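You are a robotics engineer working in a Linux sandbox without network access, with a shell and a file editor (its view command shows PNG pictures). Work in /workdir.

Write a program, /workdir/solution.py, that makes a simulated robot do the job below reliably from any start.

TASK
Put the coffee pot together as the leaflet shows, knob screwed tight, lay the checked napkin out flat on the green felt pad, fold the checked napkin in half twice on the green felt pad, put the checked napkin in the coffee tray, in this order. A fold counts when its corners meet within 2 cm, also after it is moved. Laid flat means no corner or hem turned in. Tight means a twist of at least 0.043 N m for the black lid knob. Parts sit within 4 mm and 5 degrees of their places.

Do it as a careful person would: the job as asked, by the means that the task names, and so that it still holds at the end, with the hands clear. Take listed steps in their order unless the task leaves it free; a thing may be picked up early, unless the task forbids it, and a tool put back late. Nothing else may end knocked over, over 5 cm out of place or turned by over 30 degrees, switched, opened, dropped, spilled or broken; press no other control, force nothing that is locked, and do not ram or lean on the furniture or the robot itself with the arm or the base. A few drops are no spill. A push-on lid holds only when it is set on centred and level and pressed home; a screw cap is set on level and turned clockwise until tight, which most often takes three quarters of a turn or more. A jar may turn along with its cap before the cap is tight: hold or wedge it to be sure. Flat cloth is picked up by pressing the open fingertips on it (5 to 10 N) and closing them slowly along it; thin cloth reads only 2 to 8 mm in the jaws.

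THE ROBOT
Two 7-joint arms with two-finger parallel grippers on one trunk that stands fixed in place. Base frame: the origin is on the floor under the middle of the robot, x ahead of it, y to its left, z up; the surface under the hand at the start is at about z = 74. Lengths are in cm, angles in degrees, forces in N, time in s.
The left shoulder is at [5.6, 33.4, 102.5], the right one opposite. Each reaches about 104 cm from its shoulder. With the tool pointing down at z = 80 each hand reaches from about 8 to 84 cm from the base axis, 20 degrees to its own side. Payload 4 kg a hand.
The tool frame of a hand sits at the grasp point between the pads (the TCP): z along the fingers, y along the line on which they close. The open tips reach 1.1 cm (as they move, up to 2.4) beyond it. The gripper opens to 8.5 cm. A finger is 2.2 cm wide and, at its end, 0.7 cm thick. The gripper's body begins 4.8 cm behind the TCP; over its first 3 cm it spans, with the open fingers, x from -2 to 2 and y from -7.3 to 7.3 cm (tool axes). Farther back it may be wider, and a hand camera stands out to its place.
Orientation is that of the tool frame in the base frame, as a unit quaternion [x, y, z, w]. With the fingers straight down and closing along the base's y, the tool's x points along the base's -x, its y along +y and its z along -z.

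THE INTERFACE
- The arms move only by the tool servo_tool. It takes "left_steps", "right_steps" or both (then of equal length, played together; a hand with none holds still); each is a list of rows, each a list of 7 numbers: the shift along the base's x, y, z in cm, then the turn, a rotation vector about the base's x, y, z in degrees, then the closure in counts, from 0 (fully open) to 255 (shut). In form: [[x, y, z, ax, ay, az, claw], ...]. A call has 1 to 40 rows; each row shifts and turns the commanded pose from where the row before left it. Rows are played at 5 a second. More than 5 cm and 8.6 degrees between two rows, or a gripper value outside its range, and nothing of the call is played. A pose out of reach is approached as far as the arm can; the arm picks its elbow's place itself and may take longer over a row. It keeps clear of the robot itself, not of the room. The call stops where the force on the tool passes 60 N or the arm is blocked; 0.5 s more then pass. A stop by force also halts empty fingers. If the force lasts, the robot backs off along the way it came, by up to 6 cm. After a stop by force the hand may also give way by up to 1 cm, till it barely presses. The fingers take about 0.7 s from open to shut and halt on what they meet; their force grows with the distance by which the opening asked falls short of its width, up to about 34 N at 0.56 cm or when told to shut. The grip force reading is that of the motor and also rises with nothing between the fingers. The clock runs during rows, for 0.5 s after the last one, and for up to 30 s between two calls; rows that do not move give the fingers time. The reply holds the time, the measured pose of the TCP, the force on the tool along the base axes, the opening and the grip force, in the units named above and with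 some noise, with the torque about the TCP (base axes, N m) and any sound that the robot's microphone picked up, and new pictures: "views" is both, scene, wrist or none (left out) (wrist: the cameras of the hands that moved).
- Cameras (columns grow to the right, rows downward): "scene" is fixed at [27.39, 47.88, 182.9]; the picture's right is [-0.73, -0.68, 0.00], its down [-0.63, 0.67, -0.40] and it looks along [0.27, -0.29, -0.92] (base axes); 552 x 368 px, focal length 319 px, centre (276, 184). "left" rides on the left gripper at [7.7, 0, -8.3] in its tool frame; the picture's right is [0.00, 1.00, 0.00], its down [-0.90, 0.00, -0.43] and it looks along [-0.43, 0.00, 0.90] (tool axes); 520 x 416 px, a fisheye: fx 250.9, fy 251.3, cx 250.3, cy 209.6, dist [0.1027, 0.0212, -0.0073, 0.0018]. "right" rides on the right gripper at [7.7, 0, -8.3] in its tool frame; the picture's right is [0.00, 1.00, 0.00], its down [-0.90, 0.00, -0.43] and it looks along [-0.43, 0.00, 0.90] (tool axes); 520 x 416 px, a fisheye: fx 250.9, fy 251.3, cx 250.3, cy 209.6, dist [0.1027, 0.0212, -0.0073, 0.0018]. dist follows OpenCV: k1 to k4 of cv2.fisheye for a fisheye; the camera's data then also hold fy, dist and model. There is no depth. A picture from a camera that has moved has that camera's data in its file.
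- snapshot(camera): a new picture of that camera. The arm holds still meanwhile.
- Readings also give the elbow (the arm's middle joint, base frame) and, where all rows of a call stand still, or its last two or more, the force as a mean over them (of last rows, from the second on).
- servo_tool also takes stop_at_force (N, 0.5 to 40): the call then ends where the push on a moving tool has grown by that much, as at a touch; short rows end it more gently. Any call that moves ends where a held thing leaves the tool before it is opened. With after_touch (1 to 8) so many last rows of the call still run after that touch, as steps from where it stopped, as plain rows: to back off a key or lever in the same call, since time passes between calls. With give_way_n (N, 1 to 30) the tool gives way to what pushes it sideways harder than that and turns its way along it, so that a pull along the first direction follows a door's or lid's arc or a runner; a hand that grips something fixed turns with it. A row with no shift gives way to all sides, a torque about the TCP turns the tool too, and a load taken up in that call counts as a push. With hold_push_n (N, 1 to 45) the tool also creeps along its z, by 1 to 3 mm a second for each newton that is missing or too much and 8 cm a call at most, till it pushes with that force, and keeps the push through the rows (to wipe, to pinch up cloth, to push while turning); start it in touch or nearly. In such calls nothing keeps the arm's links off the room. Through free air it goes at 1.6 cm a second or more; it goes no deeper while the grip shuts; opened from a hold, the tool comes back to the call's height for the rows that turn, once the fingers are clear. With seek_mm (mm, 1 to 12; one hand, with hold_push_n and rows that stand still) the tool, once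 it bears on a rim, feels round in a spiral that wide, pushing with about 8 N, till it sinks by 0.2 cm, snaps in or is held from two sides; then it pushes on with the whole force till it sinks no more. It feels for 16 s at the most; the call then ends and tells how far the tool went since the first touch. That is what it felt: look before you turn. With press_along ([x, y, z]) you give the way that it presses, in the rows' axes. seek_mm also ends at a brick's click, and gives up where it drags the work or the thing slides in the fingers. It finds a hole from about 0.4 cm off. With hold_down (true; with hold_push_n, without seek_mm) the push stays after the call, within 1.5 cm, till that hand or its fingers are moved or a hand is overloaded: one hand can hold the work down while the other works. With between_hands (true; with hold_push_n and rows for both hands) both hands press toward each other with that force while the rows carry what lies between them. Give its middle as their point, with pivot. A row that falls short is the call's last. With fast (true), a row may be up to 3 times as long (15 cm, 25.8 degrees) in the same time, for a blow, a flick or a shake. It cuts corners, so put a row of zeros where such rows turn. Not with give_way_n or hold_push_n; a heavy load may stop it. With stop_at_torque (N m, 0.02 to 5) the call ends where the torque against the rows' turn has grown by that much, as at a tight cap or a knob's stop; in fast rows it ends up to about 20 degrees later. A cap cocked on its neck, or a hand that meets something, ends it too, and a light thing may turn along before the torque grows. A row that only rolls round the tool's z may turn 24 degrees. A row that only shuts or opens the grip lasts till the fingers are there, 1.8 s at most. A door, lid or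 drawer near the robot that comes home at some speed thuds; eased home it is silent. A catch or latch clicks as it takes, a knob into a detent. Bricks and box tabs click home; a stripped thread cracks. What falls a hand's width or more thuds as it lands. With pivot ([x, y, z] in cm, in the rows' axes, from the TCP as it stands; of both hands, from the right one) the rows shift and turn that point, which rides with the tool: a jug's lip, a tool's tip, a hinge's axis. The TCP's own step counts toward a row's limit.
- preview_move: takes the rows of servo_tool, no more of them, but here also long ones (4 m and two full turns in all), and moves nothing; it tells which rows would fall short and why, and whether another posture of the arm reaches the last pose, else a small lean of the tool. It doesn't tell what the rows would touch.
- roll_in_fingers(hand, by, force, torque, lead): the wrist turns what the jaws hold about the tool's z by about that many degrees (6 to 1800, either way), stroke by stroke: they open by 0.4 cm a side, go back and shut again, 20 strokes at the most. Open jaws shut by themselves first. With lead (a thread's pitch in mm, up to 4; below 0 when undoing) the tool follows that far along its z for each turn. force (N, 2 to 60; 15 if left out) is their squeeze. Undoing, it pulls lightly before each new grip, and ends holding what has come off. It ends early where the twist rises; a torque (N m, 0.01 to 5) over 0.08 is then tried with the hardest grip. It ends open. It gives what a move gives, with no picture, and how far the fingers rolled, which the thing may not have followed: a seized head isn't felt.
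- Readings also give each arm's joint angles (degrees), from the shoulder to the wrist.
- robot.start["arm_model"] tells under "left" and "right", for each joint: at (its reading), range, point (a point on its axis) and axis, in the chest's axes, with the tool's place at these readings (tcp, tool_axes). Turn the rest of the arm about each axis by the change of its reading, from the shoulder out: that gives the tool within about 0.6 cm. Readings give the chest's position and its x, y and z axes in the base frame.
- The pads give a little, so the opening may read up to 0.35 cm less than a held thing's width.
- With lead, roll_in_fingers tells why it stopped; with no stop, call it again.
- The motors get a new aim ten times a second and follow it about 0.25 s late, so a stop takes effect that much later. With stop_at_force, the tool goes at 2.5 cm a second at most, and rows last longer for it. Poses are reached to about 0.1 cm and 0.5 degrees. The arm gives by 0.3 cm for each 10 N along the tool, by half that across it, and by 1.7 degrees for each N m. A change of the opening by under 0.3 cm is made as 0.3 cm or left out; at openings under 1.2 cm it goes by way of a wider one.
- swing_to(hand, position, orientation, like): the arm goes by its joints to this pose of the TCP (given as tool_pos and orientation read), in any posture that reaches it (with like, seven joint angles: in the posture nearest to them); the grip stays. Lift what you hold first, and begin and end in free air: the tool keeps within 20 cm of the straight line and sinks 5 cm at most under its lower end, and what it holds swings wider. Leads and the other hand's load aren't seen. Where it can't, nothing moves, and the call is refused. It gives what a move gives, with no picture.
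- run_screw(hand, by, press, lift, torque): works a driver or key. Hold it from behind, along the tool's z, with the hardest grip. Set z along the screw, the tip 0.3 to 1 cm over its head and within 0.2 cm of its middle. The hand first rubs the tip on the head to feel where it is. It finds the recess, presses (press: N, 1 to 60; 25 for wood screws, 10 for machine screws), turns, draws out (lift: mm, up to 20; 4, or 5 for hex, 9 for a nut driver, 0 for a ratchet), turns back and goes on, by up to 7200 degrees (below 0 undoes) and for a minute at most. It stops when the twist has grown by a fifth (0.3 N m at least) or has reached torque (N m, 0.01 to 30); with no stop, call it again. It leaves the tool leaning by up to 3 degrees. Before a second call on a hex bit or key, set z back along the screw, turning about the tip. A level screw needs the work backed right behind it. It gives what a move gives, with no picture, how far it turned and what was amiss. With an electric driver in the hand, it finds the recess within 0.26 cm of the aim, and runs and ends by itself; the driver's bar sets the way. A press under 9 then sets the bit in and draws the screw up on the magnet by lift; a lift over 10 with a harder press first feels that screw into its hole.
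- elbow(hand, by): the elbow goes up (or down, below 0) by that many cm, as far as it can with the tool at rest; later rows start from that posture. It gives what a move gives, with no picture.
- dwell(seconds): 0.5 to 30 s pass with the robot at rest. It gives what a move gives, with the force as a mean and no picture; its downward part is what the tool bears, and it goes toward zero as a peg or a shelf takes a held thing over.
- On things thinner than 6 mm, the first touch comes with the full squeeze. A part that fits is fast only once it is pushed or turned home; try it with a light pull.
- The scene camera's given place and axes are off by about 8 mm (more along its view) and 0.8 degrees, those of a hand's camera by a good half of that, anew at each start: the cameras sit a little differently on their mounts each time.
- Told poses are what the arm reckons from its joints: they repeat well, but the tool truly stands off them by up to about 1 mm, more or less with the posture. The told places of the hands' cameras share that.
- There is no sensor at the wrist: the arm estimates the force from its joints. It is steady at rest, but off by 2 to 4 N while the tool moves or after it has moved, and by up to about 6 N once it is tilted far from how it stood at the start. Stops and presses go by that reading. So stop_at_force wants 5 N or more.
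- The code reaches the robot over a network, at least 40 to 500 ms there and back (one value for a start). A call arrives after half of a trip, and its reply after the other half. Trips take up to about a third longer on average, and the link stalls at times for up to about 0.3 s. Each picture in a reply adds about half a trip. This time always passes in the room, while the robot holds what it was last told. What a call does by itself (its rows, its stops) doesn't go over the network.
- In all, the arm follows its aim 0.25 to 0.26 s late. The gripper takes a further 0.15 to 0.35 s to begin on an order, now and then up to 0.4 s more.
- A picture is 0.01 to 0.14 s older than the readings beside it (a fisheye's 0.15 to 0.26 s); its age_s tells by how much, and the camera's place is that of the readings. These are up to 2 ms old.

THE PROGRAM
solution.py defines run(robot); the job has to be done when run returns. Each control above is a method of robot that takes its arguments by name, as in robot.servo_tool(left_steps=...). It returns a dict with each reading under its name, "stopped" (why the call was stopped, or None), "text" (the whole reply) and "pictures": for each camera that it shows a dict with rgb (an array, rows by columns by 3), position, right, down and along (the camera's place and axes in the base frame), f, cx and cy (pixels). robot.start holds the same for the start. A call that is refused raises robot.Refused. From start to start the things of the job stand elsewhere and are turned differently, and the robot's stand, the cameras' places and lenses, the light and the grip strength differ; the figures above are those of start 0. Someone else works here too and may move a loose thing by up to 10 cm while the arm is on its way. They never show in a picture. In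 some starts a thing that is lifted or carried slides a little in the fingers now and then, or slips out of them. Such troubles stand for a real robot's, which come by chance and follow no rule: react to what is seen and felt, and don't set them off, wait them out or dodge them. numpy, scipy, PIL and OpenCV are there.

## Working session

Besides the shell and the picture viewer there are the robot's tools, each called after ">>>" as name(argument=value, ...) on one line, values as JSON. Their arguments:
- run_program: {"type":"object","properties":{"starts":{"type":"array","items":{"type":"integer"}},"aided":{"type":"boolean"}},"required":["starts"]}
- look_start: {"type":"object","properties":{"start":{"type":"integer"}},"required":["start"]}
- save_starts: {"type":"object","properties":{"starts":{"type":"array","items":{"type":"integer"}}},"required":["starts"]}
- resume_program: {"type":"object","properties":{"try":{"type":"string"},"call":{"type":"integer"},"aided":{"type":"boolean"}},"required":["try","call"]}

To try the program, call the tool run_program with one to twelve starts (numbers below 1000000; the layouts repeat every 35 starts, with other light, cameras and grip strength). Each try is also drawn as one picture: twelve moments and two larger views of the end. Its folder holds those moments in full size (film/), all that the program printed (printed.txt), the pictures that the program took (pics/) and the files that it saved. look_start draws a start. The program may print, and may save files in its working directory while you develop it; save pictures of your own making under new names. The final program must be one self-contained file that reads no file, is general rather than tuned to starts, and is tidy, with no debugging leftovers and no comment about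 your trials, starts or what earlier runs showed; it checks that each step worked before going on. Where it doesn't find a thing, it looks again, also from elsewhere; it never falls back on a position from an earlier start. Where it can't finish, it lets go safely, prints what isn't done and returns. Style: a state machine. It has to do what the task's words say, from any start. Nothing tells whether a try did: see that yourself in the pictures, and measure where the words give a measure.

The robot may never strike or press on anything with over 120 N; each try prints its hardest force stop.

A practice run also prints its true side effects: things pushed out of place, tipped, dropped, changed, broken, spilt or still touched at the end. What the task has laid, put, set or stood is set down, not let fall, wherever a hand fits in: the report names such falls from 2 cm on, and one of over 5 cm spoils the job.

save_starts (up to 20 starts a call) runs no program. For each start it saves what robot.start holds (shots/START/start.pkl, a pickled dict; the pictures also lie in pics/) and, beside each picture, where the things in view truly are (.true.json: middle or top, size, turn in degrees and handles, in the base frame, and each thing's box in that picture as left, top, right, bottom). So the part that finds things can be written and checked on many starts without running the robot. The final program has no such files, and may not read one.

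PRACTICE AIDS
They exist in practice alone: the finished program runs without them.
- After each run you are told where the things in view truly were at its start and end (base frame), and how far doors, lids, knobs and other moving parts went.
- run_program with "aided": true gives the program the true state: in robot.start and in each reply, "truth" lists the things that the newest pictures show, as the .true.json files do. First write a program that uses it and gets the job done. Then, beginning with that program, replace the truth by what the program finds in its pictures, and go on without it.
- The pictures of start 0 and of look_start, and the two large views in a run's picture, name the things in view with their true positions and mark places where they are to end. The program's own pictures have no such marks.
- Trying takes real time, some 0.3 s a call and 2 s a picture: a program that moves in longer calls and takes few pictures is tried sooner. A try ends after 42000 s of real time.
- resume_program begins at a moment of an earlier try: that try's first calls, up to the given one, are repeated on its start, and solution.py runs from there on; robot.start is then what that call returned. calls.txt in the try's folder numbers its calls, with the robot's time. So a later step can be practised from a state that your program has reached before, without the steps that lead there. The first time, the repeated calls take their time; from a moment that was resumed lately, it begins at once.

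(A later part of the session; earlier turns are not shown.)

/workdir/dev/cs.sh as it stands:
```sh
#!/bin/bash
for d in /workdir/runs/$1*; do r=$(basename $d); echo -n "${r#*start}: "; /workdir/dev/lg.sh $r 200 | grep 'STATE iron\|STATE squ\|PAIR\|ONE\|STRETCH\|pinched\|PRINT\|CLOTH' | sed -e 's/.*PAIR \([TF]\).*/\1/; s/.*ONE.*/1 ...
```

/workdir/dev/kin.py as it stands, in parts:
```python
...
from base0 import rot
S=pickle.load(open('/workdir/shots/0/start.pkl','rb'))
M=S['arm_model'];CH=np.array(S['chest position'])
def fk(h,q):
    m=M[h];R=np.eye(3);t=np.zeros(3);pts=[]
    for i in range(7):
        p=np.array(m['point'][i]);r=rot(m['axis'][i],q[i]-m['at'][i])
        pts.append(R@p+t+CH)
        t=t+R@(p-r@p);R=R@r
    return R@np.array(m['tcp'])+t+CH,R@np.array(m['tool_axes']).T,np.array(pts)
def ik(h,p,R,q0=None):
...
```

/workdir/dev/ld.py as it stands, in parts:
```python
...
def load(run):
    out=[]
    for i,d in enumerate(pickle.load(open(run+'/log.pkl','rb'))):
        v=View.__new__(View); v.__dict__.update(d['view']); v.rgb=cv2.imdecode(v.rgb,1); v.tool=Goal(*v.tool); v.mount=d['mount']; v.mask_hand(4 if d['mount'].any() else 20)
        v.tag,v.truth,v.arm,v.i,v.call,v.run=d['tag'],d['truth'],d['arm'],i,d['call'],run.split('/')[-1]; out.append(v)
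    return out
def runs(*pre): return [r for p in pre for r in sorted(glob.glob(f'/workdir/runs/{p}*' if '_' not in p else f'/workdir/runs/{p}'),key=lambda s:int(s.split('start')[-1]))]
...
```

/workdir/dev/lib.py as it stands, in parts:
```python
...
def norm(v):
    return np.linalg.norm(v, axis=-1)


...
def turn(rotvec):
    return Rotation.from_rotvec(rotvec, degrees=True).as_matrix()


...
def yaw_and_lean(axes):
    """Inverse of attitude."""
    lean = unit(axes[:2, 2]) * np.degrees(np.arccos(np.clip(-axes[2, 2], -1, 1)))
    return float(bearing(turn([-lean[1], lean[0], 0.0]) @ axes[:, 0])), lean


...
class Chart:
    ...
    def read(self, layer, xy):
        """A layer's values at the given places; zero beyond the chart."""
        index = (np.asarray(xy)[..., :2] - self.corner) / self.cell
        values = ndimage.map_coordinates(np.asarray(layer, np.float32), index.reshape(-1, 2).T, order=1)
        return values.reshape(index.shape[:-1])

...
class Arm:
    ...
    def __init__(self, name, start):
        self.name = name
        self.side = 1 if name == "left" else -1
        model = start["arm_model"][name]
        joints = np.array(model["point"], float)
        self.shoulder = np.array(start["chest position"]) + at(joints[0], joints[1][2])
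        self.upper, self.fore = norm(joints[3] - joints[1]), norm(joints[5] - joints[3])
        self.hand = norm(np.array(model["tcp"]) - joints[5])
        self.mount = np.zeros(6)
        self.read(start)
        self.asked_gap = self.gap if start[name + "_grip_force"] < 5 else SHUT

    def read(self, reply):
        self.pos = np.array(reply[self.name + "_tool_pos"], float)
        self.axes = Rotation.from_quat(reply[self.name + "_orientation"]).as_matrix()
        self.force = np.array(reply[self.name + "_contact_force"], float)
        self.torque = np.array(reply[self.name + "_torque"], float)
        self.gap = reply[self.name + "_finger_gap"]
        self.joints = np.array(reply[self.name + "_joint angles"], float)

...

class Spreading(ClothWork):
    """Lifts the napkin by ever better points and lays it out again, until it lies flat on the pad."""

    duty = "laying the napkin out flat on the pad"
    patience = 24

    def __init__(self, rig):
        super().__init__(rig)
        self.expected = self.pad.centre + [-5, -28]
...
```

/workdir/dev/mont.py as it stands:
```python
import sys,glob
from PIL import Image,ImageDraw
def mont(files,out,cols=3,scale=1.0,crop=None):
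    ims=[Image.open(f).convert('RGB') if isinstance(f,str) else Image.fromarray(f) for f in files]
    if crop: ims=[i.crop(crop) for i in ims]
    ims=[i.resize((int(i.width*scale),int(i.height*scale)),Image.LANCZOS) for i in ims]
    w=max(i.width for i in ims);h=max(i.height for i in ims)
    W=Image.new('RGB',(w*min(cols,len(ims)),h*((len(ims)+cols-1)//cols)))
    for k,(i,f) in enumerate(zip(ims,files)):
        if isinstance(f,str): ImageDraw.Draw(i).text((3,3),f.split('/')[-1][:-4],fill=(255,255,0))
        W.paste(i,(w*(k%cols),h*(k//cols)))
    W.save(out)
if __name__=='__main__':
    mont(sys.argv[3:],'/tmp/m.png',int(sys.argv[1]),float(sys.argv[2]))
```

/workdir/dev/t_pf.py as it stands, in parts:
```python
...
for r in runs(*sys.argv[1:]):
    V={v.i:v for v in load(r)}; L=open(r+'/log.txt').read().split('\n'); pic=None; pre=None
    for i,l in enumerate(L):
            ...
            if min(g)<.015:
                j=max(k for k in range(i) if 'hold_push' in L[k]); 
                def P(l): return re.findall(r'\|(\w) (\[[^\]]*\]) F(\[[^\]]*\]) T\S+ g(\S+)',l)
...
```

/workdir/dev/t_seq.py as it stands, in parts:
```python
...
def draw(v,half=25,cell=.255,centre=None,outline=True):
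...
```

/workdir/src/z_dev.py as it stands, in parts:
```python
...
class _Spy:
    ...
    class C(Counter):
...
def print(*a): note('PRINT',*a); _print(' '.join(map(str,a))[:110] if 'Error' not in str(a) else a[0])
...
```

```bash
cd /workdir/dev; cat > t_ps.py <<'E'
from t_seq import *
import re,pickle
ST=pickle.load(open('/workdir/shots/0/start.pkl','rb'))
def fk(h,q):
    m=ST['arm_model'][{'l':'left','r':'right'}[h]]; R=np.eye(3)
    for a,q0,qq in zip(m['axis'],m['at'],q): R=R@turn(np.array(a)*(qq-q0))
    A=np.array(m['tool_axes']); return R@A.T
rows=[]
for r in runs(*sys.argv[1:]):
    L=open(r+'/log.txt').read().split('\n')
    for i,l in enumerate(L):
        if 'FLAT' in l or 'FOLD' in l or 'Spreading' in l: break
        if 'CLOTH' in l: C=np.array(eval(l[l.index('[['):]))
        if 'PAIR' in l or 'ONE' in l: tips=re.findall(r'array\(\[([^\]]*)\]\), inward=([-\d.e]+), likeness=([\d.]+)',l)
        if 'pinched' in l:
            g=eval(l.split('pinched')[1])
            j=max(k for k in range(i) if 'hold_push' in L[k])
            while 'hold_push' in L[j-1]: j-=1
            def P(l): return re.findall(r'\|(\w) (\[[^\]]*\]) F(\[[^\]]*\]) T\S+ g(\S+) q(\[[^\]]*\])',l)
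            for a,b,c in zip(P(L[j-1]),P(L[j]),g):
                A=fk(a[0],eval(a[4])); p=np.array(eval(a[1]))+2.2*A[:,2]; t=min(tips,key=lambda t:norm(np.array(eval(t[0]))-p[:2])); tp=np.array(eval(t[0]))
                k=np.argmin(norm(C[:,:2]-tp)); d=norm(C[k,:2]-tp)
                rows.append((k if d<1.2 and float(t[2])>.55 else 9,round(norm(yaw_and_lean(A)[1])/12)*12,round(float(a[3])*2)/2,c>.015,r.split('start')[-1],a[0],round(C[k,2],1),c,round(float(t[2]),2)))
for r in sorted(rows):
    if r[0]<9: print(*r)
o=[r for r in rows if r[0]==9]; print('other',sum(r[3] for r in o),len(o))
E
python3 t_ps.py 050
```

```text
0 0 3.5 True 10 r 74.5 0.08 0.79
0 0 4.0 False 10 r 74.5 0.0 0.78
0 0 4.0 False 2 r 74.5 0.0 0.78
0 0 4.0 False 6 l 74.5 0.0 0.83
0 0 4.0 True 1 l 74.5 0.17 0.86
0 0 4.0 True 1 r 74.5 0.13 0.86
0 0 4.0 True 3 r 74.5 0.12 0.81
0 0 4.0 True 3 r 75.1 0.15 0.79
0 0 4.0 True 4 l 74.6 0.15 0.85
0 0 4.0 True 7 l 75.3 0.16 0.87
0 0 4.0 True 8 r 74.8 0.16 0.81
0 0 4.0 True 9 l 74.5 0.17 0.75
0 0 5.0 True 6 l 74.5 0.15 0.74
0 12 3.5 False 6 r 74.5 0.0 0.79
0 12 3.5 False 9 l 74.5 0.0 0.72
0 12 4.0 False 9 l 74.5 0.0 0.69
0 12 5.0 True 9 l 74.5 0.17 0.7
0 24 5.0 True 9 r 74.5 0.12 0.75
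1 0 4.0 True 1 r 76.4 0.17 0.86
1 0 4.0 True 10 r 74.5 0.15 0.73
1 0 4.0 True 11 r 74.1 0.2 0.88
1 0 4.0 True 3 l 74.5 0.15 0.68
1 0 4.0 True 3 l 76.3 0.15 0.82
1 0 4.0 True 4 l 74.5 0.2 0.81
1 0 4.0 True 6 r 74.9 0.15 0.76
1 0 4.0 True 8 l 75.8 0.16 0.82
1 0 5.0 True 6 r 75.4 0.15 0.75
1 12 3.5 True 9 r 74.5 0.17 0.77
1 12 4.0 True 9 r 74.5 0.17 0.78
1 12 4.0 True 9 r 74.5 0.2 0.59
2 0 3.5 False 0 l 74.5 0.0 0.85
2 0 3.5 True 8 l 74.5 0.08 0.82
2 0 4.0 False 0 l 74.5 0.0 0.85
2 0 4.0 True 11 l 74.5 0.16 0.83
2 0 4.0 True 2 l 74.7 0.17 0.85
2 0 4.0 True 5 r 74.5 0.16 0.82
2 0 4.0 True 6 r 75.1 0.15 0.8
2 0 4.0 True 8 l 74.5 0.16 0.85
2 0 4.5 True 10 l 74.5 0.15 0.8
2 12 3.5 True 0 r 74.5 0.03 0.82
2 12 4.0 False 0 l 74.5 0.0 0.82
2 12 5.0 False 0 r 74.5 0.0 0.85
2 12 5.0 True 0 r 74.5 0.15 0.83
3 0 3.5 False 0 r 74.1 0.0 0.79
3 0 3.5 True 10 l 74.5 0.15 0.76
3 0 3.5 True 8 r 74.1 0.16 0.83
3 0 4.0 False 0 r 74.1 0.0 0.79
3 0 4.0 False 8 r 74.1 0.0 0.83
3 0 4.0 True 0 r 74.6 0.19 0.83
3 0 4.0 True 1 l 74.5 0.21 0.63
3 0 4.0 True 10 l 74.5 0.19 0.8
3 0 4.0 True 2 l 74.5 0.17 0.86
3 0 4.0 True 4 r 74.8 0.2 0.81
3 0 4.0 True 5 l 74.5 0.16 0.86
3 0 4.0 True 6 l 74.5 0.15 0.8
other 60 63
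```

```bash
cd /workdir/dev; cat > t_sq.py <<'E'
import re,sys
from ld import *
for r in runs(*sys.argv[1:]):
    out=[]; C=None
    for l in open(r+'/log.txt'):
        if 'FLAT' in l or 'FOLD0' in l or 'PRINT Spreading' in l: out.append('END@'+l[1:l.index('|')]); break
        if 'CLOTH' in l:
            out.append(l.split('open ')[1].split()[0]); C=np.array(eval(l[l.index('[['):])) if '[[' in l else None
        if 'PAIR' in l or ' ONE ' in l:
            tips=re.findall(r'array\(\[([^\]]*)\]\), inward=([-\d.e]+), likeness=([\d.]+)',l); s=''
            for t in tips:
                if C is None: s+='C' if float(t[2])>.55 else 'x'; continue
                d=norm(C[:,:2]-np.array(eval(t[0]))); s+=str(np.argmin(d)) if d.min()<2 else 'x'
            out.append('<'+s+('' if 'ONE' in l else tv)+'>')
        if '] plan ' in l: tv='T' if 'True' in l else 'F'
        if 'STRETCH' in l: out[-1]+='s'+l.split('STRETCH ')[1][:4]
        if 'STATE iron' in l: out.append('iron')
        if 'STATE square' in l: out.append('sq')
        if 'PRINT' in l: out.append('!'+l.split(': ')[-1][4:14].strip())
    print(r.split('/')[-1],' '.join(out))
E
python3 t_sq.py 050; cat t_seq.py; cat t_f.py
```

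```text
050_start0 0.20 <1> 0.45 <1xT>s29.2 0.69 <23T> !fingers do 0.72 <32T> !fingers do 0.72 <12T> !fingers do 0.73 <12T>s20.2 0.71 <x3T>s25.1 0.87 <2xT> !fingers do 0.88 <x2T> !fingers do 0.29 <x> 0.19 <x> 0.37 <02T>s40.4 END@545
050_start1 0.23 <x> 0.37 <1xT>s24.9 0.79 <03T> !fingers do 0.22 <0> 0.35 <2xT>s27.4 0.80 <01T>s26.9 0.97 iron 0.95 END@338
050_start2 0.20 <x> 0.36 <21T>s26.3 0.96 iron 0.98 iron 0.97 <03T> !fingers do 0.99 iron 0.98 END@307
050_start3 0.19 <1> 0.42 <x1T> !fingers do 0.46 <x1T> !lear way f 0.46 <3xT>s26.8 0.82 <01T>s30.2 1.00 iron 0.88 <01F>s28.8 1.00 iron 0.98 END@390
050_start4 0.25 <0> 0.33 <0xT>s37.1 0.57 <1xT>s28.6 0.75 <03T>s28.9 0.99 iron 0.97 END@272
050_start5 0.24 <x> 0.44 <10T>s25.0 0.96 <23T>s29.4 0.98 iron 0.98 sq 0.96 END@230
050_start6 0.19 <0> 0.28 <x> 0.32 <0xF>s20.7 0.78 <x3T>s23.8 0.89 <x3F>s27.0 0.96 <10T> !fingers do 0.95 <0xT> !fingers do 0.96 <10T>s28.7 0.96 iron 0.95 iron 0.94 sq 0.94 <23T>s30.9 END@496
050_start7 0.20 <0> !fingers do 0.22 <x> 0.34 <x3T>s26.8 0.65 <01T>s27.8 0.99 iron 0.97 END@242
050_start8 0.23 <1> 0.44 <1xT>s33.9 0.64 <23T> !fingers do 0.65 <32T>s26.8 0.94 <10T>s28.8 0.99 iron 0.98 END@297
050_start9 0.18 <2> 0.35 <1xF>s22.5 0.82 <01T> !fingers do 0.83 <01T> !fingers do 0.81 <0xT> !fingers do 0.82 <x0T>s22.5 !fingers do 0.25 <x> 0.43 <x1T>s28.0 0.72 <03T>s25.3 0.93 sq 0.95 iron 0.97 iron END@528
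050_start10 0.31 <x> 0.45 <1xT>s24.7 0.94 <03T> !fingers do 0.96 <03T>s28.0 0.97 iron 0.87 <21T>s28.4 0.98 iron 0.97 END@368
050_start11 0.20 <3> 0.44 <3xF>s31.5 0.76 <21T>s27.1 0.96 iron 0.98 sq 0.97 END@235
from ld import *
def padof(v): return Rectangle(np.array(v.truth['green felt pad']['top'][:2]),0,np.array([39,38.5]))
def roomof(v):
    r=Room(); r.pad=padof(v); t=v.truth['coffee tray']; r.tray=Rectangle(np.array(t.get('top',t.get('centre'))[:2]),t['yaw'],TRAY_SIZE); return r
def clothof(v): return Cloth(v,np.array(v.truth['checked napkin']['centre'][:2]),roomof(v))
def draw(v,half=25,cell=.255,centre=None,outline=True):
    t=v.truth['checked napkin']; ch=Chart(t['centre'] if centre is None else centre,half,cell)
    im=disp(v.colours(at(ch.xy,74.5))[0])
    def px(p): i,j=im.shape[0]-1-(np.asarray(p)[:2]-ch.corner)/ch.cell; return int(round(j)),int(round(i))
    if outline:
        try:
            c=clothof(v)
            for p in c.outline[::3]: cv2.circle(im,px(p),0,(255,255,0))
        except Trouble: pass
    for k,c in enumerate(t['own_corners']):
        p=px(v.on_plane(v.project(np.array(c)),74.5)); cv2.circle(im,p,3,(0,0,255),1); cv2.putText(im,str(k),(p[0]+4,p[1]+10),0,.4,(0,0,255),1)
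    return label(im,f"{v.run[4:]} #{v.call} {t['lies_open']}"),px
if __name__=='__main__':
    rows=[[draw(v)[0] for v in load(r) if 'look_at_cloth' in v.tag][int(sys.argv[1]):int(sys.argv[2])] for r in runs(*sys.argv[3:])]
    n=max(map(len,rows)); mont([im for r in rows for im in r+[rows[0][0]*0]*(n-len(r))],'/workdir/dev/o.png',n,1)
from t_seq import *
ims=[]
for r in runs(*sys.argv[1:]):
    V=[v for v in load(r) if 'look_at_cloth' in v.tag]
    S=[[v for v in V if k in v.tag] for k in('fold_once','fold_twice','check')]
    if all(S): ims+=[draw(s[-1 if i==0 else 0],19,.15,outline=False)[0] for i,s in enumerate(S)]
mont(ims,'/workdir/dev/o.png',6,1)
```

```bash
cd /workdir; for s in 1 2 3 4 5 6 7 8 9 10 11; do echo "== $s"; grep -E "CLOTH|STATE (iron|squ|lay)" runs/050_start$s/log.txt | awk '/open (0\.9|1\.0)/{f=1} f' | python3 -c "
import sys,re
import numpy as np
for l in sys.stdin:
    if 'STATE' in l: print(l.split()[2][:4],end=' '); continue
    C=np.array(eval(l[l.index('[['):])); c=C[:,:2].mean(0); o=np.argsort((np.degrees(np.arctan2(*(C[:,:2]-c).T[::-1]))+180)%360); C=C[o]
    print(l[l.index('open')+5:l.index('[[')],o,(C[:,2]-74.5).round(1),np.linalg.norm(np.roll(C,-1,0)-C,axis=1).round(1))
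"; done
```

```text
== 1
0.97 [31.4  30.93 30.91 30.2 ] [1.08 0.88 0.56 0.93] 0.60  [2 1 0 3] [0.  0.  1.3 1.1] [31.  29.7 29.7 29.5]
iron 0.95 [30.74 31.3  30.95 30.56] [0.3  0.45 0.39 0.11] 0.85  [2 1 0 3] [0.  0.  0.1 0.6] [31.2 31.  31.2 30.8]
== 2
0.96 [29.94 29.95 30.91 31.12] [0.07 1.2  1.04 0.26] 0.75  [0 1 2 3] [0. 0. 0. 0.] [28.2 28.6 31.1 31.6]
iron 0.98 [31.12 31.   31.04 31.43] [0.08 0.95 0.23 0.23] 0.45  [0 1 2 3] [0. 0. 0. 0.] [30.5 30.5 31.4 31.6]
iron 0.97 [31.19 30.93 31.   31.45] [0.21 1.06 0.16 0.2 ] 0.51  [0 1 2 3] [0. 0. 0. 0.] [30.6 30.5 31.4 31.7]
lay_ 0.99 [31.4  31.19 31.36 31.61] [0.8  0.87 0.13 1.16] 0.45  [0 1 2 3] [0. 0. 0. 0.] [30.6 30.9 30.9 30.7]
iron 0.98 [31.47 30.71 30.7  31.71] [0.24 0.72 0.12 0.27] 0.55  [0 1 2 3] [0. 0. 0. 0.] [31.3 30.6 31.  31.7]
== 3
1.00 [31.4  31.   31.46 30.97] [0.88 0.13 0.38 0.5 ] 0.36  [3 0 1 2] [0.  1.2 0.  0. ] [30.6 31.2 31.4 31. ]
iron 0.88 [29.72 30.49 30.26 29.41] [1.67 0.28 1.09 0.12] 0.81  [3 0 1 2] [0. 0. 0. 0.] [28.6 30.3 30.4 29.7]
lay_ 1.00 [31.67 31.53 31.59 31.14] [0.97 0.28 1.46 0.08] 0.36  [3 0 1 2] [0.  0.6 0.  0. ] [30.9 30.1 30.8 31.2]
iron 0.98 [31.42 31.09 31.34 31.18] [0.28 0.2  0.56 0.07] 0.56  [3 0 1 2] [0.1 0.3 0.  0. ] [31.4 31.1 31.5 31.4]
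== 4
0.99 [31.09 31.22 30.53 31.34] [0.32 0.86 0.78 0.51] 0.41  [2 3 0 1] [0.3 0.7 0.2 0. ] [30.4 29.1 31.2 31. ]
iron 0.97 [31.45 31.06 30.42 31.66] [0.56 0.29 0.03 0.24] 0.47  [2 3 0 1] [0.  0.8 0.  0. ] [31.4 30.8 31.2 31.4]
== 5
0.96 [29.47 30.99 31.15 31.07] [0.34 1.37 1.99 0.39] 0.46  [2 1 0 3] [0.  2.3 1.9 0. ] [28.8 26.1 30.  31.2]
lay_ 0.98 [30.9  30.88 30.58 31.58] [1.11 0.6  0.58 0.49] 0.33  [1 2 3 0] [0.7 1.3 0.8 0. ] [29.8 29.6 30.  30.3]
iron 0.98 [30.82 31.29 30.81 31.03] [0.51 0.08 0.38 0.1 ] 0.54  [1 2 3 0] [0.5 0.9 1.  0. ] [30.8 30.7 31.1 30.9]
squa 0.96 [30.86 31.18 30.6  31.07] [0.46 0.11 0.49 0.04] 0.58  [1 2 3 0] [0.6 0.9 1.  0. ] [30.9 30.5 30.9 31. ]
== 6
0.96 [31.16 27.13 31.32 31.4 ] [0.35 0.06 1.51 0.37] 1.94  [1 2 3 0] [0.4 0.  0.7 0. ] [30.2 23.3 29.7 31.2]
lay_ 0.95 [31.12 27.41 31.26 31.56] [0.48 0.17 1.47 0.92] 2.15  [1 2 3 0] [0.9 0.  0.7 0. ] [29.9 23.5 29.2 30.7]
lay_ 0.96 [30.99 27.59 31.01 30.85] [0.63 0.35 1.69 0.74] 1.56  [1 2 3 0] [0.9 0.  0.8 0. ] [29.9 23.9 28.3 30. ]
lay_ 0.96 [31.16 30.62 30.58 31.58] [0.2  0.76 0.26 1.19] 0.47  [2 1 0 3] [0.5 0.  1.6 0. ] [31.4 28.9 29.9 30.4]
iron 0.95 [31.59 31.56 30.55 30.94] [0.15 0.74 0.1  1.32] 0.86  [2 1 0 3] [0.4 0.  0.8 0. ] [31.5 30.9 28.8 29.5]
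iron 0.94 [30.83 31.59 31.39 30.5 ] [0.25 0.06 0.52 1.28] 0.70  [2 1 0 3] [0.5 0.  0.4 0. ] [31.  31.4 29.8 29.2]
squa 0.94 [31.37 31.69 30.23 31.06] [0.26 0.2  0.53 1.24] 0.88  [2 1 0 3] [0.6 0.  0.2 0. ] [31.4 31.2 29.  29.7]
lay_ == 7
0.99 [31.37 31.68 31.38 31.41] [0.11 1.35 0.86 1.26] 0.48  [2 1 0 3] [0.1 1.6 0.  0.7] [29.4 29.  30.3 30.5]
iron 0.97 [31.02 31.46 30.55 30.6 ] [0.09 0.7  0.56 0.09] 0.64  [2 1 0 3] [0.  1.3 0.  0.5] [30.6 30.2 30.6 30.9]
== 8
0.94 [28.94 31.68 31.54 30.54] [0.02 2.99 0.43 0.55] 1.36  [0 3 2 1] [0.3 0.  1.5 1.3] [25.5 26.  29.9 30.1]
lay_ 0.99 [30.61 31.27 31.16 31.4 ] [0.63 0.35 0.1  0.4 ] 0.27  [3 0 1 2] [0.  0.9 0.  0. ] [30.7 30.5 31.6 31. ]
iron 0.98 [31.3  31.11 30.97 31.54] [0.52 0.4  0.36 0.07] 0.39  [3 0 1 2] [0. 0. 0. 0.] [31.3 30.9 31.3 31.5]
== 9
0.93 [30.75 30.66 31.28 30.95] [0.51 2.35 0.65 1.74] 0.59  [2 3 0 1] [0.  2.1 0.8 0. ] [27.4 26.2 29.4 29.3]
squa 0.95 [30.09 30.98 30.84 31.23] [0.51 2.48 0.67 2.2 ] 0.98  [2 3 0 1] [0.  2.2 0.5 0. ] [27.1 26.5 28.8 28.5]
iron 0.97 [31.76 31.49 31.19 31.27] [0.43 0.51 0.11 1.85] 0.49  [2 3 0 1] [0.  1.5 0.5 0. ] [31.1 30.5 29.2 29.3]
iron == 10
0.94 [31.45 27.34 30.32 31.55] [0.21 1.37 0.36 0.62] 1.45  [0 1 2 3] [0.  1.1 0.  0. ] [29.9 23.5 29.8 31.6]
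lay_ 0.96 [31.36 27.77 30.73 32.08] [0.93 1.39 0.1  1.54] 1.66  [0 1 2 3] [0.  1.1 0.  0. ] [29.3 23.7 29.4 30.6]
lay_ 0.97 [31.27 31.1  30.5  31.19] [0.56 0.5  2.94 0.44] 0.50  [1 0 3 2] [0.  1.9 1.8 0. ] [30.1 27.3 27.6 30.7]
iron 0.87 [31.04 30.32 29.34 30.99] [0.99 0.2  1.04 0.08] 1.55  [1 0 3 2] [0.  0.6 2.2 0. ] [30.7 28.9 28.6 30.6]
lay_ 0.98 [30.72 31.41 31.36 31.22] [0.1  0.75 0.86 0.64] 0.28  [0 1 2 3] [0.  1.  0.1 0. ] [30.  29.5 31.  31.3]
iron 0.97 [30.98 31.56 31.12 30.96] [0.11 0.38 0.61 0.11] 0.40  [0 1 2 3] [0.  1.  0.1 0. ] [30.8 30.4 31.2 31.3]
== 11
0.96 [30.55 31.41 31.36 30.67] [0.03 3.04 0.9  0.92] 0.40  [0 1 2 3] [0.  1.  0.2 0. ] [27.5 27.  30.1 30.2]
iron 0.98 [31.35 31.27 31.32 31.18] [0.27 0.35 0.47 0.65] 0.83  [0 1 2 3] [0.  2.1 0.4 0. ] [31.1 30.4 30.6 30.7]
squa 0.97 [30.88 31.62 31.4  31.08] [0.34 0.26 0.41 0.63] 0.79  [0 1 2 3] [0.  2.  0.4 0. ] [30.7 30.7 30.8 30.6]
```

```bash
cd /workdir/dev; cat > t_ir.py <<'E'
from t_seq import *
ims=[]
for r in runs(*sys.argv[1:]):
    V={v.i:v for v in load(r)}; pic=None; want=False
    for l in open(r+'/log.txt'):
        if 'FLAT' in l or 'FOLD' in l: break
        if ' pic ' in l:
            pic=int(l.split(' pic ')[1].split()[0])
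            if want: ims.append(draw(V[pic],19,.13,outline=False)[0]); want=False
        if 'STATE iron' in l: ims.append(draw(V[pic],19,.13,outline=False)[0]); want=True
    if want: ims.pop()
mont(ims,'o.png',6,1)
E
python3 t_ir.py 050_start1 050_start3 050_start10 050_start6 050_start2
```

```text
(no output)
```

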